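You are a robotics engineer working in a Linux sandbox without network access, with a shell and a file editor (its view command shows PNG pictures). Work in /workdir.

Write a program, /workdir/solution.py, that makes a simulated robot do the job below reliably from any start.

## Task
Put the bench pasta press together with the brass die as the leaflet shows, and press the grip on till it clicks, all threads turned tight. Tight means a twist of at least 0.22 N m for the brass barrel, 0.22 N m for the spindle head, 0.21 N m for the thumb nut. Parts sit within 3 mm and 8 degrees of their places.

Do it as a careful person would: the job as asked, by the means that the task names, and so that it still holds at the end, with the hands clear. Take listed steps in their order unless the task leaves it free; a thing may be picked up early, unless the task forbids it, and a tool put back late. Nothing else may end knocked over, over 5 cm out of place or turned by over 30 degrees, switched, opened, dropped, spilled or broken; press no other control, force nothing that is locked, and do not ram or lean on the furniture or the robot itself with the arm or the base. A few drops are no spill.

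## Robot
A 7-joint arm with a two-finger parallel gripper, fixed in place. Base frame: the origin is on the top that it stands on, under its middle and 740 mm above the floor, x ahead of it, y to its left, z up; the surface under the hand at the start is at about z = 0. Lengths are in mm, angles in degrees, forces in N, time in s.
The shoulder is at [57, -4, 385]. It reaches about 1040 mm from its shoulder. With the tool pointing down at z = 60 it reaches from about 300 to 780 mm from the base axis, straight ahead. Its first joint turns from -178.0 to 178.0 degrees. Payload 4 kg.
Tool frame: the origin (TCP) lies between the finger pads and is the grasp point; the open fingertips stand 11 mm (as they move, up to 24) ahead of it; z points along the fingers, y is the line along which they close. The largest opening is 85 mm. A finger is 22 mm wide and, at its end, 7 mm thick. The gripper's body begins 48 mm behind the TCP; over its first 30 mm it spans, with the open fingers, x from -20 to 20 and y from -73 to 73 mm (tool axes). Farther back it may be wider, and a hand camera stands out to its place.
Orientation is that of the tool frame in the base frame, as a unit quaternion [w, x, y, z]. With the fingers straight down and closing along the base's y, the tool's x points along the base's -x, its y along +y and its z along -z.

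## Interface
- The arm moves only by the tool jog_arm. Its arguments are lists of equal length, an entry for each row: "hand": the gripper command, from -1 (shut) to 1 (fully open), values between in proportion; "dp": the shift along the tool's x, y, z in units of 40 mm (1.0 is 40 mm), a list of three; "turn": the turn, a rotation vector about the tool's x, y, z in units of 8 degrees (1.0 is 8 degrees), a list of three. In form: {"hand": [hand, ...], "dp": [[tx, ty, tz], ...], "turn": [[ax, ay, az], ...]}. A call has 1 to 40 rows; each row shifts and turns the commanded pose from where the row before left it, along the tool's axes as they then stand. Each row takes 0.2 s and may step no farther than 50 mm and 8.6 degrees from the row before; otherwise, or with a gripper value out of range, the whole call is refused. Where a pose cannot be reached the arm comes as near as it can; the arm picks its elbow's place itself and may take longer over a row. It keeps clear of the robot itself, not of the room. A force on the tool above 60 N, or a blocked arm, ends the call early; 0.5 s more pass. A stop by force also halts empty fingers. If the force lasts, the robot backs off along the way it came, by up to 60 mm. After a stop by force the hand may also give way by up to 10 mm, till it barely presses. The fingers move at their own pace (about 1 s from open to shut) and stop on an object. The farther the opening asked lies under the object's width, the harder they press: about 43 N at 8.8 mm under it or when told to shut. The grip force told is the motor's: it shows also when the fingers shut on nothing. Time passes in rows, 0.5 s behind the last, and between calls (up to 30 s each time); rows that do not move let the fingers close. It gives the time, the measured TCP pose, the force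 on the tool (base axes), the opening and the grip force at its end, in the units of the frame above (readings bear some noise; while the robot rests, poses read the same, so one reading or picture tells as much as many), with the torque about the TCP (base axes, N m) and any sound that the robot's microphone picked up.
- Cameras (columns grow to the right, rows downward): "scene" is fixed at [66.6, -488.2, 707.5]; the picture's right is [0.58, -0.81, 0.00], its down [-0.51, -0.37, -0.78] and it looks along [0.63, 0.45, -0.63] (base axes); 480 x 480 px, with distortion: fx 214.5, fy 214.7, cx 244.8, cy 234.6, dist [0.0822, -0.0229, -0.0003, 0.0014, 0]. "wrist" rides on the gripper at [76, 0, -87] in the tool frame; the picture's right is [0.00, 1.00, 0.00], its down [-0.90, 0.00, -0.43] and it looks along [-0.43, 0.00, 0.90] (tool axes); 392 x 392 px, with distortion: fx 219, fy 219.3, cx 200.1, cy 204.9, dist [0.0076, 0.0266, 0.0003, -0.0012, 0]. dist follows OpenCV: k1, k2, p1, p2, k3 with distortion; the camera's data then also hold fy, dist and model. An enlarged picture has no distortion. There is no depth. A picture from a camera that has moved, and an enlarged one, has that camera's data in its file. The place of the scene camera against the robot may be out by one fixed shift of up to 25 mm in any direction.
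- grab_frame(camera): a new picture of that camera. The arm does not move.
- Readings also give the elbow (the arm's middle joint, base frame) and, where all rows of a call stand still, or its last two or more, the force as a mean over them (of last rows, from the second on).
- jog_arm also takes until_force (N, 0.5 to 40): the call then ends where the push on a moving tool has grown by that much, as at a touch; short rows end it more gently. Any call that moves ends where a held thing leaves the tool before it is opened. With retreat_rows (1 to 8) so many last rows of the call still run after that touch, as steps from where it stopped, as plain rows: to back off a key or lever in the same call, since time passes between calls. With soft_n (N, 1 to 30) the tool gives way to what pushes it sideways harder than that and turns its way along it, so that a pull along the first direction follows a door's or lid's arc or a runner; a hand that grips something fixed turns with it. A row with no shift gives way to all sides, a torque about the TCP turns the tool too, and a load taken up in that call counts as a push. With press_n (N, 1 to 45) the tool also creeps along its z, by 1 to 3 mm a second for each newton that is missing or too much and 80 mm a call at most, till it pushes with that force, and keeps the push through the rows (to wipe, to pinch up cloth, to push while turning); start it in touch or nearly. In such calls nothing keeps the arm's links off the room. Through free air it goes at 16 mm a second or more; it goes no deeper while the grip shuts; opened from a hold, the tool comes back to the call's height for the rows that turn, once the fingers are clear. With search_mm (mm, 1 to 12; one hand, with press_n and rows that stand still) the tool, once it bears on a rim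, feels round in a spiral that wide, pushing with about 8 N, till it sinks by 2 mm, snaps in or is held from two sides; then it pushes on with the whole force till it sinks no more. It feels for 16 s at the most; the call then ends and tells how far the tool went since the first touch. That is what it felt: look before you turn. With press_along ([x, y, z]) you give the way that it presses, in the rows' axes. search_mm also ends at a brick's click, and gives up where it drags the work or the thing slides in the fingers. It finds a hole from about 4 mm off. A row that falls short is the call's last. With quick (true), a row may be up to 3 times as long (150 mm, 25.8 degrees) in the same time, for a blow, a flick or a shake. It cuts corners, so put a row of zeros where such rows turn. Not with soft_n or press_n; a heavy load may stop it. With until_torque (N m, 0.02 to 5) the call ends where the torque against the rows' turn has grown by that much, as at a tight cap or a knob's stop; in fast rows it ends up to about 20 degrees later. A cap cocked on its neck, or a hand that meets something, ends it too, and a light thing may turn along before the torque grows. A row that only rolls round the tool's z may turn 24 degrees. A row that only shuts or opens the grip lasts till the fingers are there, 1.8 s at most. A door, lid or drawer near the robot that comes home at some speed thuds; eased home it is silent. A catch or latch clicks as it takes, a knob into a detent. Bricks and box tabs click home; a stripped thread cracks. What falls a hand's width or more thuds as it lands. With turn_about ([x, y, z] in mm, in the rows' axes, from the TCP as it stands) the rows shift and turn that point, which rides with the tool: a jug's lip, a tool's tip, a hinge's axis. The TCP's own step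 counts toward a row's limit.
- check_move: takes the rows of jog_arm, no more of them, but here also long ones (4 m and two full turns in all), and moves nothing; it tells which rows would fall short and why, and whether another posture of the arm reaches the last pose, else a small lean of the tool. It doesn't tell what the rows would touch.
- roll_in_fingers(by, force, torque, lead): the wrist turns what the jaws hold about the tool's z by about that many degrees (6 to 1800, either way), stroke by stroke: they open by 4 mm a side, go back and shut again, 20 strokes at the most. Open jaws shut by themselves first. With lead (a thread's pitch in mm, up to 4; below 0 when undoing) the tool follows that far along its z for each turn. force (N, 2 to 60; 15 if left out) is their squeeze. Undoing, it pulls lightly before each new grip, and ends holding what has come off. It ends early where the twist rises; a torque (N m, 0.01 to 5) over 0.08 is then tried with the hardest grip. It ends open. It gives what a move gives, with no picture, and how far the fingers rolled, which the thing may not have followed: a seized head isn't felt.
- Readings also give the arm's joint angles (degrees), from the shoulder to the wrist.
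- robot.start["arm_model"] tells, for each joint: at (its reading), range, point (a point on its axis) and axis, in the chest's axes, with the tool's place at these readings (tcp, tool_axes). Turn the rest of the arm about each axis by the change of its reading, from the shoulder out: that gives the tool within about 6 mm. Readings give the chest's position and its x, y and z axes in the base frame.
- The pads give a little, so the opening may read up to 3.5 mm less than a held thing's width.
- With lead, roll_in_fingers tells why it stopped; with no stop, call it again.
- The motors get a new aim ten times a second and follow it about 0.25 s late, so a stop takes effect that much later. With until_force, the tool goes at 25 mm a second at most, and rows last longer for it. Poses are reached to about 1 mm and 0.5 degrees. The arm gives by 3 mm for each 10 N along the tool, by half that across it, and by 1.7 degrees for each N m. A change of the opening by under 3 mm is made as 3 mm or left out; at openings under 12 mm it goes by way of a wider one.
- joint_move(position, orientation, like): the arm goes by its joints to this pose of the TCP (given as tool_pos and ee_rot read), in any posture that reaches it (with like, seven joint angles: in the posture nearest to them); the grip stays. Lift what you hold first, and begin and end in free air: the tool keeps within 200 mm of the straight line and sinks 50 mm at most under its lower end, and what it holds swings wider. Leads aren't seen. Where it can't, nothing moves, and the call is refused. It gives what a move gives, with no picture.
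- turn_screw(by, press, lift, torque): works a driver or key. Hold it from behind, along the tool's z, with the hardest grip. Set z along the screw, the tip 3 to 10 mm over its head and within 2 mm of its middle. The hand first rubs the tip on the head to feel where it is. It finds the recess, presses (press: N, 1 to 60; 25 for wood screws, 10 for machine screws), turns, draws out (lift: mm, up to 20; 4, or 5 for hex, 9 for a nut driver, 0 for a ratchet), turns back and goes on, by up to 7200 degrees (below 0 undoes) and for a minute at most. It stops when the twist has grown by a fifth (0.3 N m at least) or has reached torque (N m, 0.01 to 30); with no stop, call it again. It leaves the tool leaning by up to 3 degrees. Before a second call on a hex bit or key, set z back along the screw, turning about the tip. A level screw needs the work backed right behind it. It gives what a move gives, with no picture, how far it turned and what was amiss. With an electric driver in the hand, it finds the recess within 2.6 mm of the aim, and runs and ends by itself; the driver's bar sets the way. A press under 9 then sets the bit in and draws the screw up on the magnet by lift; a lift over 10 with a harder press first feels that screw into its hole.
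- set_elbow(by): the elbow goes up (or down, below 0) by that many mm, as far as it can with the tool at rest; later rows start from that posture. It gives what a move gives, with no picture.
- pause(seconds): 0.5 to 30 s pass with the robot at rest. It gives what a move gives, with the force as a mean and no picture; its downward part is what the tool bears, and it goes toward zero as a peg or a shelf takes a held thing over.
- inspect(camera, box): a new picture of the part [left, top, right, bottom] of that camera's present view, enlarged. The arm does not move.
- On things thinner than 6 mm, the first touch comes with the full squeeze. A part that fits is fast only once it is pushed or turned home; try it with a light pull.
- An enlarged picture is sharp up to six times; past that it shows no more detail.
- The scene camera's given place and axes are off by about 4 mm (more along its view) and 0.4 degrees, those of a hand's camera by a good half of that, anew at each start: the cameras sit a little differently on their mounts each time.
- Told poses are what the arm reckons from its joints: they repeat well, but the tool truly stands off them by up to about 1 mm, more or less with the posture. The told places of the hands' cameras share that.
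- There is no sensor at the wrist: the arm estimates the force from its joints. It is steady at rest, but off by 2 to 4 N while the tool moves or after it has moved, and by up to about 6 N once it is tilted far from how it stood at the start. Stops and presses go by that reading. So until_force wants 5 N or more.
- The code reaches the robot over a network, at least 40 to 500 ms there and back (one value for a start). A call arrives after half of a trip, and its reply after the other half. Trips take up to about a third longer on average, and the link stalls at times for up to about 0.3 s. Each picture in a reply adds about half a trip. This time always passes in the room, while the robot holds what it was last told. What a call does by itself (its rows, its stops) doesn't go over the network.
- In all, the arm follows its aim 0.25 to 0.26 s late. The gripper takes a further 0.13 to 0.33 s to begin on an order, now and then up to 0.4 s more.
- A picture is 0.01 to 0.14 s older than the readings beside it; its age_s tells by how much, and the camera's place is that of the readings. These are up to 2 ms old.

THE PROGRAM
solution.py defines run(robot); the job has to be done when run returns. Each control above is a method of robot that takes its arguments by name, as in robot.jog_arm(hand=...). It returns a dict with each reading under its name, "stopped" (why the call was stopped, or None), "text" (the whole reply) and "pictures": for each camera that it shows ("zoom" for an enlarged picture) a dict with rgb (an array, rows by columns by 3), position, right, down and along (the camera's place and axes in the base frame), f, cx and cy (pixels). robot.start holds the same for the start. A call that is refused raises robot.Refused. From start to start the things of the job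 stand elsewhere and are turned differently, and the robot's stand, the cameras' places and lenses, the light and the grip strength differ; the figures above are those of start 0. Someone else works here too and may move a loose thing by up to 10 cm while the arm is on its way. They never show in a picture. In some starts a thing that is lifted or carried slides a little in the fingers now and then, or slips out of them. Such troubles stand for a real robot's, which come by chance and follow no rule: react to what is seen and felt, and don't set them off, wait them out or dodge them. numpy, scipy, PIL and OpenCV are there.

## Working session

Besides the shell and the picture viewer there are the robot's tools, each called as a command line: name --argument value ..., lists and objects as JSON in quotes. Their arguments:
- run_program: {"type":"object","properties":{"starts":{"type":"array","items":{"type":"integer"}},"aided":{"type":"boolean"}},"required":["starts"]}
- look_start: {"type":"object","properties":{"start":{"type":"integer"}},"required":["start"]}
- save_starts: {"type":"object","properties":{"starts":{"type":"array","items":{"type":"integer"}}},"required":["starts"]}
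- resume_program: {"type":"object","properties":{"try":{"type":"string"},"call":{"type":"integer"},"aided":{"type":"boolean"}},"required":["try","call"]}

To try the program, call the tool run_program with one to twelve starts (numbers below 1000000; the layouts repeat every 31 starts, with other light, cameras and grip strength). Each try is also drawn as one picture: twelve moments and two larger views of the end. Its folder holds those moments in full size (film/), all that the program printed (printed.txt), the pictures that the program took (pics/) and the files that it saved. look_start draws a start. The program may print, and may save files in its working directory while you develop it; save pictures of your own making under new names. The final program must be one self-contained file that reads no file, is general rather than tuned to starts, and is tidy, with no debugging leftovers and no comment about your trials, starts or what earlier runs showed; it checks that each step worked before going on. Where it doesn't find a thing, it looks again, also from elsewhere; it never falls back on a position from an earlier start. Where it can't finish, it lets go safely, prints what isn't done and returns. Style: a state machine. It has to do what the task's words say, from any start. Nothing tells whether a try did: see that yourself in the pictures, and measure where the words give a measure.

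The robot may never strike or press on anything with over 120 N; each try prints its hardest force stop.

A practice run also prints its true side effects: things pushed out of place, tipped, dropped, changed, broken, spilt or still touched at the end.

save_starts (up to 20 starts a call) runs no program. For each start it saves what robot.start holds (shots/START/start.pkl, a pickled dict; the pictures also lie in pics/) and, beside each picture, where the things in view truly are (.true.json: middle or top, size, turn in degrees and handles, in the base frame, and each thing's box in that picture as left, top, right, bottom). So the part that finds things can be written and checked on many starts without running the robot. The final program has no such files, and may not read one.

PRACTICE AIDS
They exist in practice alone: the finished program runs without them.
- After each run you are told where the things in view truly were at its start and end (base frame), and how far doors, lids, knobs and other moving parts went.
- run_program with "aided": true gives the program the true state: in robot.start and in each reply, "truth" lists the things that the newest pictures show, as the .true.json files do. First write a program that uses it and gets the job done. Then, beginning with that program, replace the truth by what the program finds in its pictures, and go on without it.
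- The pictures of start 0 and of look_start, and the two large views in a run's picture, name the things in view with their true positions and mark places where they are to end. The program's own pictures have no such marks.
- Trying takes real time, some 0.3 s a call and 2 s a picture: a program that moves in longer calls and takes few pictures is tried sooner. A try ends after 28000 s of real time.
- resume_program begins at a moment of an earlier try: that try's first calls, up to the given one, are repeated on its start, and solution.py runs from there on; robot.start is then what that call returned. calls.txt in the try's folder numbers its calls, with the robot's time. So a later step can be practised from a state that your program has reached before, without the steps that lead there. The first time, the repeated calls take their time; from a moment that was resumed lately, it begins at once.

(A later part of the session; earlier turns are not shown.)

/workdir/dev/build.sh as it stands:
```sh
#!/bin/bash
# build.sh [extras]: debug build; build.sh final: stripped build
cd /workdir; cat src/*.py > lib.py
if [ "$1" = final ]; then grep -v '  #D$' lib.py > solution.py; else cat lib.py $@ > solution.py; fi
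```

```bash
cd /workdir && cat dev/t_drop.py && cat dev/drops.py | head -30; cat dev/keep.sh
```

```text
import zlib
DROPS = 2
class Clumsy(Job):
    def __init__(self, robot):
        super().__init__(robot)
        self.dropped = Counter(); self.rng = np.random.default_rng(zlib.crc32(robot.start['pictures']['wrist']['rgb'].tobytes()))
    def truth(self, shape):
        t = getattr(SEEN[-1], 'truth', {}).get(shape.name)
        return t and (t['centre'], 'tilt', t['tilt'])
    def take(self):
        p = self.bench.loose[self.step.shape]
        log('TRUE', p.shape.name, self.truth(p.shape), 'est', p.middle, round(angle_between(p.axis, Z)))
        return super().take()
    def mount(self):
        shape = self.held.shape
        if self.dropped[shape] >= DROPS: return super().mount()
        self.dropped[shape] += 1
        step = self.step; rise = step.entry + HOVER - step.rest
        planner = Planner(self.model, self.bench.things())
        reach = next((r for goals in self.bench.seats(shape, step.rest) if (r := planner.set_down(self.hold, goals, self.arm.joints))), None)
        if reach:
            tool = pose(Z * rise) @ reach.tool
            q, good = self.model.polish(reach.posture[None], tool[None, :3, 3], tool[None, :3, :3], 6)
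            stops = self.router().route(self.arm.joints, q[0])
            if stops:
                path = [self.arm.joints, *stops]; s = self.rng.uniform(0, len(stops)); k = int(s)
                self.arm.follow(list(stops[:k]) + [path[k] + (s - k) * (path[k + 1] - path[k])])
        log('DROP', shape.name, self.in_hand.middle, round(angle_between(self.in_hand.axis, Z)))
        self.arm.set_opening(self.held_width + 14)
        self.setbacks[len(self.secured)] = 0
        raise Setback('DROP')
def run(robot):
    global print
    import builtins; say = builtins.print; print = lambda *a, **k: say(*a, **k) if k or isinstance(a[0], str) else None
    Clumsy(robot).run()
"""drops.py 'runs/041_*' : one line per drop"""
import sys,glob,re
for d in sorted(glob.glob(sys.argv[1]),key=lambda s:int(s.split('start')[-1])):
    print('==',d.split('/')[-1]); cur=None; out=[]
    for l in open(d+'/log.txt'):
        if l.startswith('>>'): continue
        if l.startswith('====='): w=l.split(); t=float(w[4]); call=w[6]
        if l.startswith('DROP'):
            cur=[l.split()[2 if l.split()[1] in('brass','spindle','thumb','wooden') else 1][:5]+'@'+call]; out.append(cur)
        elif cur is not None:
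            if l.startswith('TRUE'):
                m=re.search(r"\(\[(.*?)\], 'tilt', (\S+)\) est \[(.*?)\] (\d+)",l)
                if m:
                    a=[float(x) for x in m.group(1).split(',')]; b=[float(x) for x in m.group(3).split()]; e=sum((x-y)**2 for x,y in zip(a,b))**.5
                    bad=e>4 or abs(float(m.group(2))-int(m.group(4)))>6
                    cur.append(m.group(4)+(f'(TRUE {m.group(2)} err{e:.0f} @{call})' if bad else ''))
                else: cur.append(l.split()[-1]+'?')
            if l.startswith('=====') and w[1] in('PARK','NUDGE','GIVE_UP'): cur.append(w[1][0])
            if l.startswith('SETBACK') and 'DROP' not in l: cur.append('!'+' '.join(l.split()[-4:])+'@'+call)
            if l.startswith('depth') or l.startswith('===== FASTEN'): cur=None
    print('  '+' | '.join(' '.join(c) for c in out))
#!/bin/bash
# keep.sh NNN
cd /workdir; for d in runs/$1_*; do n=$(basename $d); mkdir -p data/b$1/$n; cp -r $d/dbg $d/log.txt $d/printed.txt $d/calls.txt $d/film.png data/b$1/$n/ 2>/dev/null; done
```

```bash
cd /workdir && sed -i 's/^DROPS = 2/DROPS = 1/; s/p = self.bench.loose\[self.step.shape\]/p = self.bench.loose[self.subject]/' dev/t_drop.py && dev/build.sh dev/t_drop.py && python -c "import ast;ast.parse(open('solution.py').read())"
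```

```text
(no output)
```

run_program --starts '[31,33,34,36,37,39,40,42,43,46,47,49]' --aided true

```text
start 31: the program ran to its end; ended at 2430 s after 1055 calls; force stops 0; side effects: none; picture: runs/057_start31/film.png
truly, at the start (base frame, mm): brass die middle [373.0, -124.0, 9.0], turned -12.0 degrees; piston middle [317.0, 188.0, 21.0], turned -28.0 degrees; crank arm middle [700.0, -289.0, 14.0], turned 49.0 degrees; brass barrel middle [257.0, 31.0, 33.0], turned 158.0 degrees; spindle head middle [777.0, -35.0, 19.0], turned 13.0 degrees; thumb nut middle [520.0, -112.0, 10.0], turned 83.0 degrees; wooden grip middle [663.0, -211.0, 13.0], turned 138.0 degrees; crank rest middle [500.0, -196.0, 6.0], turned -45.0 degrees; leaflet middle [531.0, 257.0, 133.0], turned -29.0 degrees
truly, at the end (base frame, mm): brass barrel middle [417.0, 7.0, 138.0], turned -79.0 degrees; spindle head middle [777.0, -35.0, 19.0], turned 13.0 degrees; thumb nut middle [520.0, -112.0, 10.0], turned 83.0 degrees; leaflet middle [531.0, 257.0, 133.0], turned -29.0 degrees; crank rest middle [500.0, -196.0, 6.0], turned -45.0 degrees; blue die middle [163.0, 134.0, 9.0], turned -45.0 degrees
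Not done: piston, spindle head, crank arm, thumb nut, wooden grip; the piston is no longer where it was.

start 33: the program ran to its end; ended at 1608 s after 911 calls; force stops 0; side effects: bp barrel on the floor; picture: runs/057_start33/film.png
truly, at the start (base frame, mm): brass die middle [250.0, 256.0, 9.0], turned 158.0 degrees; piston middle [87.0, 347.0, 21.0], turned 13.0 degrees; crank arm middle [643.0, 146.0, 26.0], turned 145.0 degrees; brass barrel middle [510.0, 308.0, 33.0], turned 147.0 degrees; spindle head middle [477.0, 105.0, 19.0], turned -86.0 degrees; thumb nut middle [674.0, 281.0, 10.0], turned 123.0 degrees; wooden grip middle [613.0, 420.0, 13.0], turned 147.0 degrees; crank rest middle [633.0, 166.0, 6.0], turned -31.0 degrees
truly, at the end (base frame, mm): brass die middle [390.0, 250.0, 103.0], turned 110.0 degrees; piston middle [87.0, 347.0, 21.0], turned 13.0 degrees; crank arm middle [643.0, 146.0, 26.0], turned 145.0 degrees; spindle head middle [534.0, 64.0, 19.0], turned 72.0 degrees; thumb nut middle [674.0, 281.0, 10.0], turned 123.0 degrees; wooden grip middle [613.0, 420.0, 13.0], turned 147.0 degrees; leaflet middle [336.0, 533.0, 133.0], turned 7.0 degrees; crank rest middle [633.0, 166.0, 6.0], turned -31.0 degrees
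Not done: brass barrel, piston, spindle head, crank arm, thumb nut, wooden grip; the brass barrel is no longer where it was.

start 34: the program ran to its end; ended at 1948 s after 702 calls; force stops 0; side effects: bp head was dropped, not set down; bp piston was dropped, not set down; bp crank was dropped, not set down; picture: runs/057_start34/film.png
truly, at the start (base frame, mm): brass die middle [287.0, 303.0, 9.0], turned -22.0 degrees; piston middle [120.0, 325.0, 21.0], turned -11.0 degrees; crank arm middle [759.0, 103.0, 14.0], turned -63.0 degrees; brass barrel middle [470.0, 208.0, 33.0], turned 127.0 degrees; spindle head middle [555.0, 392.0, 19.0], turned 122.0 degrees; thumb nut middle [609.0, 319.0, 10.0], turned -60.0 degrees; wooden grip middle [681.0, 292.0, 13.0], turned -46.0 degrees; leaflet middle [356.0, 560.0, 133.0], turned 2.0 degrees; blue die middle [170.0, 160.0, 9.0], turned 0.0 degrees
truly, at the end (base frame, mm): crank arm middle [470.0, 279.0, 258.0], turned 44.0 degrees; brass barrel middle [440.0, 250.0, 138.0], turned -100.0 degrees; spindle head middle [440.0, 250.0, 220.0], turned -45.0 degrees; thumb nut middle [440.0, 250.0, 264.0], turned 172.0 degrees; wooden grip middle [503.0, 311.0, 280.0], turned -45.0 degrees; crank rest middle [642.0, 165.0, 6.0], turned 0.0 degrees
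The press is together: its threads are tight and the grip has clicked on.

start 36: the program ran to its end; ended at 1944 s after 1056 calls; force stops 0; side effects: bp head on the floor; picture: runs/057_start36/film.png
truly, at the start (base frame, mm): brass die middle [167.0, 306.0, 9.0], turned -32.0 degrees; piston middle [339.0, 240.0, 21.0], turned 122.0 degrees; crank arm middle [602.0, 118.0, 14.0], turned 36.0 degrees; brass barrel middle [79.0, 508.0, 33.0], turned -111.0 degrees; spindle head middle [789.0, 307.0, 19.0], turned -1.0 degrees; thumb nut middle [457.0, 260.0, 10.0], turned 121.0 degrees; wooden grip middle [533.0, 338.0, 13.0], turned 85.0 degrees
truly, at the end (base frame, mm): piston middle [390.0, 301.0, 133.0], turned 112.0 degrees; crank arm middle [602.0, 118.0, 14.0], turned 36.0 degrees; brass barrel middle [390.0, 300.0, 138.0], turned -72.0 degrees; spindle head middle [-18.0, -1504.0, -721.0], turned 43.0 degrees; thumb nut middle [457.0, 260.0, 10.0], turned 121.0 degrees; wooden grip middle [535.0, 338.0, 13.0], turned 14.0 degrees; crank rest middle [592.0, 215.0, 6.0], turned 0.0 degrees
Not done: spindle head, crank arm, thumb nut, wooden grip; the spindle head is not on the press.

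start 37: the program ran to its end; ended at 3006 s after 1193 calls; force stops 0; side effects: bp head was dropped, not set down; bp piston was dropped, not set down; bp crank was dropped, not set down; picture: runs/057_start37/film.png
truly, at the start (base frame, mm): brass die middle [2.0, 450.0, 9.0], turned -167.0 degrees; piston middle [145.0, 318.0, 21.0], turned -116.0 degrees; crank arm middle [649.0, 218.0, 14.0], turned -106.0 degrees; brass barrel middle [228.0, 281.0, 33.0], turned -90.0 degrees; spindle head middle [738.0, 168.0, 19.0], turned -129.0 degrees; thumb nut middle [749.0, 401.0, 10.0], turned 82.0 degrees; wooden grip middle [459.0, 354.0, 13.0], turned -62.0 degrees; leaflet middle [390.0, 599.0, 133.0], turned 4.0 degrees; crank rest middle [569.0, 259.0, 6.0], turned 18.0 degrees
truly, at the end (base frame, mm): crank arm middle [372.0, 273.0, 258.0], turned -40.0 degrees; brass barrel middle [340.0, 300.0, 138.0], turned -93.0 degrees; spindle head middle [340.0, 300.0, 220.0], turned -130.0 degrees; thumb nut middle [340.0, 300.0, 264.0], turned 43.0 degrees
Not done: wooden grip; the wooden grip is not on the press.

start 39: the program ran to its end; ended at 2767 s after 1239 calls; force stops 0; side effects: bp grip on the floor; bp crank was dropped, not set down; bp head was dropped, not set down; bp piston was dropped, not set down; picture: runs/057_start39/film.png
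truly, at the start (base frame, mm): brass die middle [176.0, 427.0, 9.0], turned 11.0 degrees; piston middle [221.0, 321.0, 21.0], turned 41.0 degrees; crank arm middle [535.0, 444.0, 14.0], turned 149.0 degrees; brass barrel middle [372.0, 227.0, 33.0], turned -12.0 degrees; spindle head middle [763.0, 221.0, 19.0], turned -36.0 degrees; thumb nut middle [518.0, 287.0, 10.0], turned 113.0 degrees; wooden grip middle [524.0, 49.0, 13.0], turned -96.0 degrees; crank rest middle [592.0, 215.0, 6.0], turned 0.0 degrees; blue die middle [120.0, 210.0, 9.0], turned 0.0 degrees
truly, at the end (base frame, mm): crank arm middle [423.0, 275.0, 258.0], turned -38.0 degrees; brass barrel middle [390.0, 300.0, 138.0], turned 131.0 degrees; spindle head middle [390.0, 300.0, 220.0], turned -127.0 degrees; thumb nut middle [390.0, 300.0, 264.0], turned 92.0 degrees
Not done: wooden grip; the wooden grip is not on the press.

start 40: the program ran to its end; ended at 1903 s after 658 calls; force stops 0; side effects: bp piston was dropped, not set down; bp barrel was dropped, not set down; bp head was dropped, not set down; bp crank was dropped, not set down; picture: runs/057_start40/film.png
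truly, at the start (base frame, mm): brass die middle [254.0, 367.0, 9.0], turned 159.0 degrees; piston middle [244.0, 197.0, 21.0], turned -134.0 degrees; crank arm middle [647.0, 315.0, 23.0], turned 172.0 degrees; brass barrel middle [358.0, 39.0, 33.0], turned 120.0 degrees; spindle head middle [487.0, 254.0, 19.0], turned -174.0 degrees; thumb nut middle [350.0, 258.0, 10.0], turned 49.0 degrees; wooden grip middle [753.0, 279.0, 13.0], turned 140.0 degrees
truly, at the end (base frame, mm): crank arm middle [426.0, 324.0, 254.0], turned 34.0 degrees; brass barrel middle [390.0, 300.0, 138.0], turned 30.0 degrees; spindle head middle [390.0, 300.0, 220.0], turned -56.0 degrees; thumb nut middle [435.0, 264.0, 10.0], turned 140.0 degrees; wooden grip middle [754.0, 281.0, 13.0], turned 69.0 degrees; crank rest middle [628.0, 268.0, 6.0], turned -25.0 degrees; leaflet middle [489.0, 555.0, 133.0], turned -11.0 degrees; blue die middle [120.0, 210.0, 9.0], turned 0.0 degrees
Not done: thumb nut, wooden grip; the thumb nut has been moved.

start 42: the program ran to its end; ended at 1940 s after 700 calls; force stops 0; side effects: bp die was dropped, not set down; bp crank was dropped, not set down; picture: runs/057_start42/film.png
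truly, at the start (base frame, mm): brass die middle [296.0, -185.0, 9.0], turned 104.0 degrees; piston middle [386.0, -187.0, 21.0], turned 160.0 degrees; crank arm middle [70.0, -409.0, 14.0], turned -26.0 degrees; brass barrel middle [280.0, -79.0, 33.0], turned -10.0 degrees; spindle head middle [136.0, -284.0, 19.0], turned -70.0 degrees; thumb nut middle [219.0, -425.0, 10.0], turned 127.0 degrees; wooden grip middle [318.0, -540.0, 13.0], turned -98.0 degrees; leaflet middle [550.0, -341.0, 133.0], turned -89.0 degrees
truly, at the end (base frame, mm): crank arm middle [259.0, -381.0, 258.0], turned -78.0 degrees; brass barrel middle [250.0, -340.0, 138.0], turned 11.0 degrees; spindle head middle [250.0, -340.0, 220.0], turned -167.0 degrees; wooden grip middle [269.0, -426.0, 280.0], turned -152.0 degrees; crank rest middle [165.0, -542.0, 6.0], turned -90.0 degrees
The press is together: its threads are tight and the grip has clicked on.

start 43: the program ran to its end; ended at 1920 s after 744 calls; force stops 0; side effects: bp barrel was dropped, not set down; bp head was dropped, not set down; bp crank was dropped, not set down; picture: runs/057_start43/film.png
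truly, at the start (base frame, mm): brass die middle [608.0, 339.0, 9.0], turned -7.0 degrees; piston middle [789.0, 383.0, 21.0], turned 60.0 degrees; crank arm middle [394.0, -158.0, 14.0], turned -57.0 degrees; brass barrel middle [700.0, 259.0, 33.0], turned 57.0 degrees; spindle head middle [453.0, -20.0, 19.0], turned 75.0 degrees; thumb nut middle [607.0, 201.0, 10.0], turned -77.0 degrees; wooden grip middle [421.0, 269.0, 13.0], turned 75.0 degrees; crank rest middle [370.0, 66.0, 6.0], turned -135.0 degrees
truly, at the end (base frame, mm): crank arm middle [543.0, 119.0, 258.0], turned -136.0 degrees; brass barrel middle [573.0, 148.0, 138.0], turned -82.0 degrees; spindle head middle [573.0, 148.0, 220.0], turned 135.0 degrees; thumb nut middle [573.0, 148.0, 264.0], turned -14.0 degrees; wooden grip middle [509.0, 87.0, 280.0], turned 93.0 degrees; crank rest middle [370.0, 66.0, 6.0], turned -135.0 degrees
The press is together: its threads are tight and the grip has clicked on.

start 46: the program ran to its end; ended at 1907 s after 613 calls; force stops 0; side effects: bp head was dropped, not set down; bp crank was dropped, not set down; picture: runs/057_start46/film.png
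truly, at the start (base frame, mm): brass die middle [304.0, 312.0, 9.0], turned -45.0 degrees; piston middle [18.0, 436.0, 21.0], turned -11.0 degrees; crank arm middle [333.0, 185.0, 14.0], turned -172.0 degrees; brass barrel middle [171.0, 398.0, 33.0], turned 144.0 degrees; spindle head middle [536.0, 291.0, 19.0], turned -59.0 degrees; thumb nut middle [610.0, 129.0, 10.0], turned 171.0 degrees; wooden grip middle [702.0, 331.0, 13.0], turned -154.0 degrees; leaflet middle [295.0, 596.0, 133.0], turned -5.0 degrees; blue die middle [120.0, 210.0, 9.0], turned 0.0 degrees; crank rest middle [592.0, 215.0, 6.0], turned 0.0 degrees
truly, at the end (base frame, mm): crank arm middle [764.0, 655.0, 14.0], turned 61.0 degrees; brass barrel middle [390.0, 300.0, 138.0], turned -54.0 degrees; spindle head middle [390.0, 300.0, 220.0], turned 33.0 degrees; thumb nut middle [610.0, 129.0, 10.0], turned 171.0 degrees; wooden grip middle [702.0, 331.0, 13.0], turned -154.0 degrees
Not done: crank arm, thumb nut, wooden grip; the crank arm can't be reached.

start 47: the program ran to its end; ended at 1928 s after 776 calls; force stops 0; side effects: bp head was dropped, not set down; bp crank was dropped, not set down; bp piston was dropped, not set down; picture: runs/057_start47/film.png
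truly, at the start (base frame, mm): brass die middle [303.0, 49.0, 9.0], turned 124.0 degrees; piston middle [193.0, 328.0, 21.0], turned -47.0 degrees; crank arm middle [480.0, 175.0, 14.0], turned 107.0 degrees; brass barrel middle [257.0, 174.0, 33.0], turned -12.0 degrees; spindle head middle [659.0, 260.0, 19.0], turned 5.0 degrees; thumb nut middle [650.0, -33.0, 10.0], turned -155.0 degrees; wooden grip middle [484.0, 350.0, 13.0], turned 71.0 degrees; leaflet middle [333.0, 510.0, 133.0], turned 2.0 degrees
truly, at the end (base frame, mm): crank arm middle [427.0, 220.0, 258.0], turned 29.0 degrees; brass barrel middle [390.0, 200.0, 138.0], turned 178.0 degrees; spindle head middle [390.0, 200.0, 220.0], turned 119.0 degrees; thumb nut middle [390.0, 200.0, 264.0], turned -121.0 degrees; wooden grip middle [467.0, 243.0, 280.0], turned 74.0 degrees; crank rest middle [592.0, 115.0, 6.0], turned 0.0 degrees
solution.py:1821: UserWarning: Gimbal lock detected. Setting third angle to zero since it is not possible to uniquely determine all angles.
  q, index = self.model.postures(tools[free], (0, -25, 25))
The press is together: its threads are tight and the grip has clicked on.

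start 49: the program ran to its end; ended at 3044 s after 1337 calls; force stops 2, the hardest at 60 N; side effects: bp grip on the floor; bp other die was pushed out of place; bp crank was dropped, not set down; bp die was dropped, not set down; picture: runs/057_start49/film.png
truly, at the start (base frame, mm): brass die middle [393.0, 311.0, 9.0], turned 27.0 degrees; piston middle [682.0, 38.0, 21.0], turned -1.0 degrees; crank arm middle [538.0, 35.0, 14.0], turned -88.0 degrees; brass barrel middle [575.0, 176.0, 33.0], turned -175.0 degrees; spindle head middle [503.0, 331.0, 19.0], turned 124.0 degrees; thumb nut middle [359.0, 210.0, 10.0], turned -56.0 degrees; wooden grip middle [174.0, 380.0, 13.0], turned 56.0 degrees; crank rest middle [258.0, 235.0, 6.0], turned 180.0 degrees
truly, at the end (base frame, mm): crank arm middle [418.0, 154.0, 258.0], turned 174.0 degrees; brass barrel middle [460.0, 150.0, 138.0], turned 11.0 degrees; spindle head middle [460.0, 150.0, 220.0], turned 85.0 degrees; thumb nut middle [460.0, 150.0, 264.0], turned -147.0 degrees; leaflet middle [516.0, -153.0, 133.0], turned 177.0 degrees
Not done: wooden grip; the wooden grip is nowhere on the table.
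```

```bash
cd /workdir && dev/keep.sh 057; python dev/drops.py 'runs/057_*' | cut -c1-420; grep -n "as_euler" -B12 -A6 src/40_kin.py
```

```text
== 057_start31
  die@70 97 | barre@97 97 | pisto@197 !nowhere on the table@216 !not on the press@312 !nowhere on the table@342 !not on the press@423 !nowhere on the table@450 !not on the press@533 !nowhere on the table@561 !not on the press@658 !nowhere on the table@686 !not on the press@770 !longer where it was@844 !nowhere on the table@883 !not on the press@968 !longer where it was@1040 G
== 057_start33
  die@61 !not on the press@67 180 P 0 | barre@190 !nowhere on the table@210 !not on the press@291 !nowhere on the table@325 !not on the press@405 !nowhere on the table@438 !not on the press@508 !nowhere on the table@540 !not on the press@620 !nowhere on the table@654 !not on the press@735 !longer where it was@825 !place from both sides@851 !longer where it was@863 !longer where it was@897 G
== 057_start34
  die@49 97 | barre@72 97 | pisto@182 0 | head@249 !not on the press@256 111 | crank@373 !not on the press@378 0 P 0 | nut@481 90 | grip@616 86
== 057_start36
  die@55 180 P 0 | barre@130 !not on the press@136 97 | pisto@248 0 | head@313 !not on the press@319 !nowhere on the table@346 !not on the press@422 !nowhere on the table@448 !not on the press@522 !longer where it was@588 !nowhere on the table@614 !not on the press@685 !longer where it was@751 !nowhere on the table@777 !not on the press@853 !longer where it was@921 !nowhere on the table@951 !not on the press@1025 G
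== 057_start37
  die@46 97 | barre@70 97 | pisto@189 0 | head@253 111 | crank@347 4 P 0 | nut@427 | grip@525 !not on the press@531 !nowhere on the table@559 !not on the press@623 !nowhere on the table@657 !not on the press@724 !nowhere on the table@753 !not on the press@826 !nowhere on the table@854 !not on the press@919 !nowhere on the table@953 !not on the press@1024 !longer where it was@1081 !nowhere on the table@1100 !not on th
== 057_start39
  die@59 97 | barre@81 97 | pisto@186 0 | head@269 111 | crank@365 !not on the press@370 0 | nut@442
== 057_start40
  die@63 21 | barre@113 !not on the press@118 97 | pisto@241 0 | head@311 !not on the press@317 111 | crank@425 0
== 057_start42
  die@48 0 | barre@103 97 | pisto@276 111 | head@301 | crank@369 0 | nut@430 1 | grip@602 !not on the press@609 86
== 057_start43
  die@48 180 P 0 | barre@129 97 | pisto@235 55 | head@288 !not on the press@294 111 | crank@403 !not on the press@408 0 | nut@537 !not on the press@542 180 P 90 | grip@699
== 057_start46
  die@48 0 | barre@101 0 | pisto@198 18 | head@245 !not on the press@251 111 | crank@369 !not on the press@376 0 N 0 N 0 N 0 N 0 N 0 N 0 N 4 N 0 N 0 N 0 N 0 N 0 N G
== 057_start47
  barre@170 0 | pisto@280 !not on the press@285 0 | head@357 111 | crank@512 0 | nut@575 0 | grip@679 86 N 86
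== 057_start49
  die@49 0 | barre@102 !not on the press@108 97 | pisto@218 16 | head@267 22 | crank@371 0 | nut@435 !not on the press@442 45 | grip@546 !not on the press@551 !nowhere on the table@581 !not on the press@658 !nowhere on the table@686 !not on the press@772 !nowhere on the table@798 !not on the press@881 !nowhere on the table@913 !not on the press@990 !nowhere on the table@1018 !not on the press@1101 !nowhere on the tab
70-        reach = p - self.hand * R[:, :, 2] - self.shoulder
71-        span = np.linalg.norm(reach, axis=1)
72-        index = np.repeat(np.flatnonzero((span < self.upper + self.fore - 2) & (span > 230)), len(swivels))
73-        if not len(index):
74-            return np.zeros((0, 7)), index
75-        reach, span = reach[index], span[index]
76-        swivel = np.resize(np.radians(swivels), len(index))
77-        bend = np.arccos((span ** 2 - self.upper ** 2 - self.fore ** 2) / (2 * self.upper * self.fore))
78-        rise = np.arcsin(self.fore * np.sin(bend) / span)
79-        aim = np.column_stack([np.arctan2(reach[:, 1], reach[:, 0]), np.arccos(reach[:, 2] / span), swivel])
80-        upper = Rot.from_euler("ZYZ", aim) * Rot.from_euler("Y", -rise[:, None])
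81-        wrist = (upper * Rot.from_euler("Y", bend[:, None])).inv() * Rot.from_matrix(R[index] @ self.upright_tool.T)
82:        both = lambda r: [r.as_euler("ZYZ", degrees=True) * [1, s, 1] + [t, 0, t] for s, t in ((1, 0), (-1, 180))]
83-        q = np.vstack([np.column_stack([a, np.degrees(bend), b]) for a in both(upper) for b in both(wrist)])
84-        q = wrap(q * [1, 1, -1, 1, -1, 1, -1])
85-        index = np.tile(index, 4)
86-        facing = np.abs(q[:, 2]) < 100
87-        q, index = q[facing], index[facing]
88-        q, good = self.polish(q, p[index], R[index])
```

```bash
cd /workdir && grep -n "^DROP" runs/057_start31/log.txt runs/057_start37/log.txt runs/057_start40/log.txt runs/057_start46/log.txt | cut -c1-120; awk '/^DROP thumb/{p=1} p' runs/057_start40/log.txt | grep -v "^>>" | cut -c1-170 | head -48
```

```text
runs/057_start31/log.txt:85:DROP brass die [419.1   6.8 149. ] 0
runs/057_start31/log.txt:121:DROP brass barrel [286.4 -77.5 119.4] 62
runs/057_start31/log.txt:240:DROP piston [402.8  76.  238.1] 1
runs/057_start37/log.txt:49:DROP brass die [341.  300.9 165.2] 0
runs/057_start37/log.txt:82:DROP brass barrel [242.6 297.  141.7] 88
runs/057_start37/log.txt:227:DROP piston [153.7 365.5 176.6] 4
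runs/057_start37/log.txt:308:DROP spindle head [540.9 309.7 266.5] 85
runs/057_start37/log.txt:421:DROP crank arm [575.6 264.9 193.8] 0
runs/057_start37/log.txt:526:DROP thumb nut [340.9 300.5 293.3] 0
runs/057_start37/log.txt:637:DROP wooden grip [404.7 258.1 425.2] 1
runs/057_start40/log.txt:60:DROP brass die [391.  301.3 161.9] 0
runs/057_start40/log.txt:125:DROP brass barrel [356.  285.  228.1] 16
runs/057_start40/log.txt:289:DROP piston [248.8 199.  149.1] 0
runs/057_start40/log.txt:381:DROP spindle head [374.5 319.6 404.4] 18
runs/057_start40/log.txt:526:DROP crank arm [561.3 347.5 212.7] 8
runs/057_start46/log.txt:52:DROP brass die [303.5 314.7  99.3] 0
runs/057_start46/log.txt:128:DROP brass barrel [172.1 399.2 129.5] 97
runs/057_start46/log.txt:244:DROP piston [391.7 300.1 238.3] 0
runs/057_start46/log.txt:309:DROP spindle head [395.2 300.3 311.8] 0
runs/057_start46/log.txt:467:DROP crank arm [433.  328.5 424.4] 0
```

```bash
cd /workdir && awk '/^===== LOCATE 5/{p=1} p' runs/057_start40/log.txt | cut -c1-175 | head -60; grep -c "has been moved" runs/057_start40/log.txt; grep "^confirm" runs/057_start40/log.txt | tail -15 | cut -c1-150
```

```text
===== LOCATE 5 t 1344.8 call 468
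>> 469 joint_move {} 0 1355.7 [437.7, 173.3, 242.8] [0.0, 0.4, 0.6] -0.07 46.4 [10, 25, 5, 115, -40, 45, 114] {}
>> 470 joint_move {} 0 1357.2 [437.8, 173.5, 182.3] [-2.1, 1.4, -0.8] -0.09 46.4 [7, 33, 0, 118, -46, 36, 124] {}
spot 472 thumb nut score 0.7 len 174
spot 472 [436.  261.3  15. ] ('thumb nut', array([435. , 262.7,   9.5]), 0.7, 52)
>> 474 joint_move {} 0 1362.1 [486.8, 172.6, 53.2] [-2.4, -0.1, 0.8] -0.25 46.4 [-6, 71, -3, 80, -40, 69, 153] {}
refine 473 thumb nut score 0.65 len 348 [435.  263.9   9.7] 2
refine 475 thumb nut score 0.65 len 348 [435.  263.9   9.7] 2
===== TAKE 5 t 1362.1 call 475
TRUE thumb nut ([435.0, 264.0, 10.0], 'tilt', 180) est [435.  263.9   9.7] 2
plan MOUNT 2.1 w 27.6 open 49.6 lean 28 pitch 30 [ 2.9 -1.7 29.3] 1.4 0.0
>> 476 jog_arm {} 3 1368.2 [486.9, 172.7, 53.4] [-2.4, 0.0, 0.8] -0.25 49.6 [-6, 71, -3, 80, -41, 68, 153] {}
>> 477 joint_move {} 0 1378.7 [459.0, 249.0, 138.0] [-1.5, -1.4, -0.7] -0.15 49.6 [19, 53, 1, 84, -25, 64, -32] {}
>> 478 joint_move {} 0 1380.1 [459.7, 248.4, 77.9] [-0.8, 0.2, 0.1] 0.05 49.6 [18, 59, 0, 84, -26, 59, -30] {}
confirm 479 thumb nut score 0.56 len 189 [ 1.4 -0.9 -6. ] [0. 0. 0.] 0.56
SETBACK the thumb nut has been moved
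===== RECOVER 5 t 1380.1 call 479
>> 480 pause {'seconds': 2} 0 1383.6 [459.6, 248.5, 78.1] [-0.5, 0.4, 0.3] 0.08 49.6 [18, 59, 0, 84, -26, 59, -30] {}
===== LOCATE 5 t 1383.6 call 480
>> 481 joint_move {} 0 1392.6 [435.5, 171.9, 242.4] [-0.9, 0.0, 0.2] -0.04 49.6 [10, 25, 6, 116, -40, 45, 115] {}
>> 482 joint_move {} 0 1394.1 [435.4, 171.7, 182.4] [0.4, -0.1, 0.0] 0.1 49.6 [7, 33, 1, 119, -47, 36, 125] {}
spot 484 thumb nut score 0.72 len 175
spot 484 [435.7 261.6  15. ] ('thumb nut', array([434.8, 262.4,   9.5]), 0.72, 56)
spot 485 thumb nut score 0.0 len 0
spot 485 [478.5 140.7  15. ] None
>> 487 joint_move {} 0 1399.6 [486.9, 172.5, 53.5] [-1.0, 0.4, 0.3] 0.02 49.6 [-6, 71, -3, 80, -40, 68, 153] {}
refine 486 thumb nut score 0.72 len 346 [434.7 263.7   9.7] 1
refine 488 thumb nut score 0.72 len 346 [434.7 263.7   9.7] 1
===== TAKE 5 t 1399.6 call 488
TRUE thumb nut ([435.0, 264.0, 10.0], 'tilt', 180) est [434.7 263.7   9.7] 1
plan MOUNT 2.1 w 27.6 open 49.6 lean 29 pitch 30 [ 2.9 -1.7 29.3] 1.4 0.0
>> 489 jog_arm {} 3 1405.1 [487.0, 172.7, 53.7] [-0.9, 0.4, 0.5] 0.03 49.6 [-6, 71, -3, 80, -40, 68, 153] {}
>> 490 joint_move {} 0 1415.7 [461.1, 250.2, 138.4] [-0.8, -1.1, 0.0] -0.08 49.6 [18, 54, 0, 82, -23, 67, -35] {}
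>> 491 joint_move {} 0 1417.0 [461.0, 249.7, 77.3] [0.3, -0.2, 0.0] 0.04 49.6 [18, 60, 0, 82, -24, 61, -33] {}
confirm 492 thumb nut score 0.62 len 190 [ 0.9 -0.6 -6.5] [0. 0. 0.] 0.62
SETBACK the thumb nut has been moved
===== RECOVER 5 t 1417.0 call 492
>> 493 pause {'seconds': 2} 0 1420.5 [460.8, 249.7, 77.8] [0.6, 0.0, 0.0] 0.08 49.6 [18, 60, 0, 82, -24, 61, -33] {}
===== LOCATE 5 t 1420.5 call 493
>> 494 joint_move {} 0 1429.5 [435.0, 170.9, 242.8] [0.4, -0.1, 0.7] -0.04 49.6 [8, 25, 2, 116, -39, 44, 114] {}
>> 495 joint_move {} 0 1431.0 [434.5, 171.0, 182.2] [-0.5, 0.8, 0.2] -0.04 49.6 [4, 33, -2, 119, -45, 35, 123] {}
spot 497 thumb nut score 0.67 len 175
spot 497 [435.1 262.2  15. ] ('thumb nut', array([434.7, 262.9,   9.5]), 0.67, 48)
>> 499 joint_move {} 0 1435.8 [486.3, 173.0, 53.0] [-1.8, -0.2, -1.0] -0.12 49.6 [-6, 71, -3, 80, -41, 69, 153] {}
refine 498 thumb nut score 0.74 len 349 [434.5 264.    9.6] 1
refine 500 thumb nut score 0.74 len 349 [434.5 264.    9.6] 1
===== TAKE 5 t 1435.8 call 500
TRUE thumb nut ([435.0, 264.0, 10.0], 'tilt', 180) est [434.5 264.    9.6] 1
plan MOUNT 2.1 w 27.6 open 49.6 lean 29 pitch 30 [ 2.9 -1.7 29.3] 1.4 0.0
>> 501 jog_arm {} 3 1441.6 [486.4, 173.1, 53.2] [-1.8, -0.1, -0.9] -0.1 49.6 [-6, 71, -3, 80, -41, 68, 153] {}
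>> 502 joint_move {} 0 1452.2 [461.0, 250.1, 137.1] [-0.3, -0.4, -0.7] 0.07 49.6 [19, 54, 0, 81, -23, 68, -35] {}
>> 503 joint_move {} 0 1453.5 [461.5, 250.0, 76.9] [-1.7, 0.0, -0.1] 0.05 49.6 [18, 61, 0, 80, -24, 62, -33] {}
confirm 504 thumb nut score 0.58 len 189 [ 1.2 -0.8 -6.1] [0. 0. 0.] 0.58
SETBACK the thumb nut has been moved
===== RECOVER 5 t 1453.5 call 504
>> 505 pause {'seconds': 2} 0 1457.1 [461.4, 250.2, 77.5] [-1.7, 0.3, -0.2] 0.03 49.6 [18, 61, 0, 80, -24, 62, -33] {}
===== LOCATE 5 t 1457.1 call 505
>> 506 joint_move {} 0 1466.2 [435.1, 171.8, 242.5] [0.0, 0.5, -0.2] -0.05 49.6 [11, 25, 7, 116, -41, 45, 116] {}
>> 507 joint_move {} 0 1467.8 [434.4, 172.1, 181.9] [-0.9, 0.7, 0.4] -0.13 49.6 [6, 33, 0, 119, -47, 35, 124] {}
spot 509 thumb nut score 0.69 len 176
15
confirm 479 thumb nut score 0.56 len 189 [ 1.4 -0.9 -6. ] [0. 0. 0.] 0.56
confirm 492 thumb nut score 0.62 len 190 [ 0.9 -0.6 -6.5] [0. 0. 0.] 0.62
confirm 504 thumb nut score 0.58 len 189 [ 1.2 -0.8 -6.1] [0. 0. 0.] 0.58
confirm 517 thumb nut score 0.62 len 189 [ 0.8 -0.6 -6.6] [0. 0. 0.] 0.62
confirm 530 thumb nut score 0.63 len 189 [ 1.  -0.7 -6.5] [0. 0. 0.] 0.63
confirm 543 thumb nut score 0.56 len 189 [ 1.  -0.7 -6.4] [0. 0. 0.] 0.56
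confirm 556 thumb nut score 0.61 len 190 [ 1.  -0.8 -6.2] [0. 0. 0.] 0.61
confirm 569 thumb nut score 0.61 len 189 [ 1.  -0.7 -6.3] [0. 0. 0.] 0.61
confirm 582 thumb nut score 0.62 len 189 [ 1.2 -0.8 -6.5] [0. 0. 0.] 0.62
confirm 595 thumb nut score 0.6 len 189 [ 1.2 -0.7 -6.4] [0. 0. 0.] 0.6
confirm 608 thumb nut score 0.58 len 188 [ 1.1 -1.2 -6.2] [0. 0. 0.] 0.58
confirm 620 thumb nut score 0.63 len 189 [ 1.1 -0.7 -6.4] [0. 0. 0.] 0.63
confirm 633 thumb nut score 0.59 len 189 [ 1.1 -0.8 -6.1] [0. 0. 0.] 0.59
confirm 645 thumb nut score 0.59 len 190 [ 1.  -0.5 -6.4] [0. 0. 0.] 0.59
confirm 657 thumb nut score 0.62 len 189 [ 1.1 -0.6 -6.1] [0. 0. 0.] 0.62
```

```bash
cd /workdir && sed -n 128,262p src/35_find.py
```

```text
        cv2.circle(disc, self.view.project(point).astype(int).tolist(), int(radius / self.grain), 1, -1)
        return (disc * self.colours[colour]).sum() * self.grain ** 2

    def best(self, shape, rest, point, span, yaws, keep=2):
        """The best few ways, well apart in their turn, that a shape could rest near a point."""
        point = self.view.on_level(self.view.project(point), carry(rest, shape.middle)[2]) * [1, 1, 0]
        tried = [(*self.slide(Thing(shape, pose(point, turn(Z, yaw)) @ rest), span), yaw) for yaw in yaws]
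        kept = []
        for score, thing, yaw in sorted(tried, key=lambda entry: -entry[0]):
            if len(kept) < keep and all(abs(wrap(yaw - other)) > 45 for _, _, other in kept):
                kept.append((score, thing, yaw))
        return [entry[:2] for entry in kept]


# The ways that each part can lie, as (tilt, roll, number of turns to try); the usual way comes first.
LIES = {
    DIE: [(0, 0, 1), (180, 0, 1), (97, 0, 24)],
    SPARE_DIE: [(0, 0, 1)],
    BARREL: [(96.9, 0, 36), (0, 0, 1), (180, 0, 1)],
    PISTON: [(0, 0, 1), (90, 0, 24), (123, 0, 24)],
    HEAD: [(111.1, 0, 36), (0, 0, 1)],
    CRANK: [(0, 0, 36), (0, 90, 36), (0, -90, 36), (-10, 180, 36)],
    NUT: [(0, 0, 1), (180, 0, 1), (90, 0, 18), (45, 0, 18)],
    GRIP: [(86, 0, 24), (0, 0, 1), (180, 0, 1)]}


def settle(thing, views, reach, hiders=()):
    """Fits a thing that lies on the table; gives it at its measured pose, and the Fit.

    A crank with its pin up may also lie on its rest or lean on it, and either way round.
    """
    starts = [(thing, [5, 5, 0, 0, 0, 6], 0.0)]
    if thing.shape is CRANK and thing.axis[2] > 0.8:
        starts, pixel = [], views[0].project(thing.middle)
        for yaw in bearing(thing.pose[:3, 0]) + np.array([0, 180]):
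            for tilt, lift, give in ((0, 0, 0), (0, 12, 0), (18, 0, 1), (-18, 0, 1)):
                lie = pose(axes=turn(Z, yaw)) @ resting(CRANK, tilt, 0, lift)
                point = views[0].on_level(pixel, carry(lie, CRANK.middle)[2]) * [1, 1, 0]
                starts.append((Thing(CRANK, pose(point) @ lie), [5, 5, give, 2 * give, 2 * give, 6], 0.03 * give + lift / 1000))
    tries = []
    for start, slack, doubt in starts:
        result = fit([start], views, pose(start.middle), slack, reach, hiders)
        tries.append((result.score - doubt, start.moved(result.motion), result))
    return max(tries, key=lambda entry: entry[0])[1:]


def right_way_up(thing, views, hiders):
    """A thing as it is, or a crank turned over if its pin speaks for that; its plate looks the same from both faces."""
    def evidence(crank):
        pin = Thing(PIN, crank.pose)
        result = fit([pin], views, pose(pin.middle), [0.7, 0.7, 0.5, 0, 0, 0], 0.7, [crank, *hiders])
        return (result.score - 0.3) * result.length + 6 * min(crank.bottom + 4, 0)

    if thing.shape is not CRANK:
        return thing
    return max(thing, Thing(CRANK, thing.pose @ about(Z * 5, turn(X, 180))), key=evidence)


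def refine(thing, views, hiders):
    """Fits a thing in views from several sides, where it may also lean on something; gives it, and the Fit."""
    shifts = (0, -7, 7) if thing.shape is CRANK else (0,)
    thing, result = max((settle(thing.moved(pose(thing.pose[:3, 0] * shift)), views, 4, hiders) for shift in shifts),
                        key=lambda entry: entry[1].score)
    starts = [thing]
    if thing.shape is CRANK:
        starts += [thing.moved(about(thing.middle, turn(heading(side), 12) @ turn(thing.axis, flip)))
                   for side in range(0, 360, 90) for flip in (0, 180)]
    tries = [(fit([start], views, pose(start.middle), [4, 4, 4, 5, 5, 5], 5, hiders), start) for start in starts]
    free_fit, start = max(tries, key=lambda entry: entry[0].score)
    free = right_way_up(start.moved(free_fit.motion), views, hiders)
    alike = abs(free.middle[2] - thing.middle[2]) < 3 and angle_between(free.axis, thing.axis) < 4
    if free.axis @ thing.axis < 0 or (not alike and free_fit.score > result.score + 0.04):
        return free.moved(pose(Z * max(0, -free.bottom))), free_fit
    return thing, result


def recognise(view, point, shapes, upset=()):
    """The thing that lies near a point, with its Fit, or None.

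    Shapes in `upset` may lie in any way, and in a shadow, where the pale ones show by their edges alone.
    """
    scan, guesses = Scan(view, point, 1.0), []
    for shape in shapes:
        if (shape in upset and shape.colour in ("white", "beech")) or scan.area(shape.colour, point, 45) > 3 * shape.radius:
            for tilt, roll, turns in LIES[shape][:None if shape in upset else 1]:
                guesses += scan.best(shape, resting(shape, tilt, roll), point, 36, np.arange(turns) * 360 / turns)
    guesses = sorted((entry for entry in guesses if view.share_shown(entry[1]) > 0.3), key=lambda entry: -entry[0])
    found = []
    for likeness, guess in guesses[:5]:
        if likeness > max(0.35 if guess.shape in upset else 0.45, guesses[0][0] - 0.35):
            thing, result = settle(guess, [view], 3)
            if thing.shape in upset and result.score < 0.55:
                thing, result = refine(thing, [view], ())
            needed = 0.65 if thing.shape in (BARREL, HEAD) else 0.85
            if result.score + 0.35 * likeness > needed and view.share_shown(thing) > 0.35:
                found.append((thing, result))
    return max(found, key=lambda entry: entry[1].evidence, default=None)


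def recognise_perched(shape, views, point, stack):
    """A part that lies on the press in any way with its middle near a point, or None; the edges of the press are left out."""
    for view in views:
        _, pixels, _ = view.trace(stack, 1 / view.scale(point))
        for pixel in np.round(pixels).astype(int).tolist():
            cv2.circle(view.blocked, pixel, round(1.2 * view.scale(point)), 1, -1)
    scans = [Scan(view, point, 1.3) for view in views]

    def best_near(things, span, step, keep):
        offsets, tried = np.mgrid[(slice(-span, span + 1, step),) * 3].reshape(3, -1).T, []
        for thing in things:
            likeness = 0
            for scan in scans:
                shifts = np.round((scan.view.project(thing.middle + offsets) - scan.view.project(thing.middle)) / 2).astype(int)
                _, first, back = np.unique(shifts @ [1, 10000], return_index=True, return_inverse=True)
                likeness = likeness + scan.likeness(thing, 2 * shifts[first])[back] / len(scans)
            tried.append((likeness.max(), thing.moved(pose(offsets[np.argmax(likeness)]))))
        return sorted(tried, key=lambda entry: -entry[0])[:keep]

    turns = [turn(Z, side) @ turn(Y, tilt) @ turn(Z, spin)
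             for tilt in np.arange(0, 181, 22.5) for side in np.linspace(0, 360, 1 + round(15 * heading(tilt)[1]), endpoint=False)
             for spin in range(0, 360 if shape is CRANK else 1, 20)]
    guesses = best_near([Thing(shape, pose(point - axes @ shape.middle, axes)) for axes in turns], 48, 4, 30)
    found = []
    for likeness, guess in best_near([guess for _, guess in guesses], 12, 2, 10):
        for reach in (6, 3):
            result = fit([guess], views, pose(guess.middle), [4, 4, 4, 8, 8, 8], reach, stack)
            guess = guess.moved(result.motion)
        room = clearance(carry(guess.pose, shape.corners)[None], 0.0, stack)[0]
        log('perch',round(likeness,2),round(result.score,2),round(result.length),round(room,1),guess.middle-point,round(angle_between(guess.axis,Z)))  #D
        if result.score > 0.57 and -3 < room < 6:
            found.append((result.evidence, guess))
    return max(found, key=lambda entry: entry[0], default=(0, None))[1]


def recognise_rest(view, point, hiders):
```

```bash
cd /workdir && python - <<'E'
import cv2,glob,numpy as np
ims=[]
for s in (31,37):
    fs=sorted(glob.glob(f'runs/057_start{s}/film/*')); print(s,[f.split('/')[-1] for f in fs])
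    for f in fs[-3:]:
        im=cv2.resize(cv2.imread(f),(480,480)); cv2.putText(im,f'{s} '+f.split('/')[-1],(3,470),0,.5,(0,255,255),1); ims.append(im)
cv2.imwrite('tmp/m.png',np.vstack([np.hstack(ims[:3]),np.hstack(ims[3:])]))
E
```

```text
31 ['00_0s.png', '01_58s.png', '02_125s.png', '03_204s.png', '04_329s.png', '05_524s.png', '06_811s.png', '07_1008s.png', '08_1250s.png', '09_1543s.png', '10_2003s.png', '11_2430s.png']
37 ['00_0s.png', '01_77s.png', '02_138s.png', '03_279s.png', '04_447s.png', '05_694s.png', '06_1015s.png', '07_1258s.png', '08_1557s.png', '09_2018s.png', '10_2496s.png', '11_3006s.png']
```

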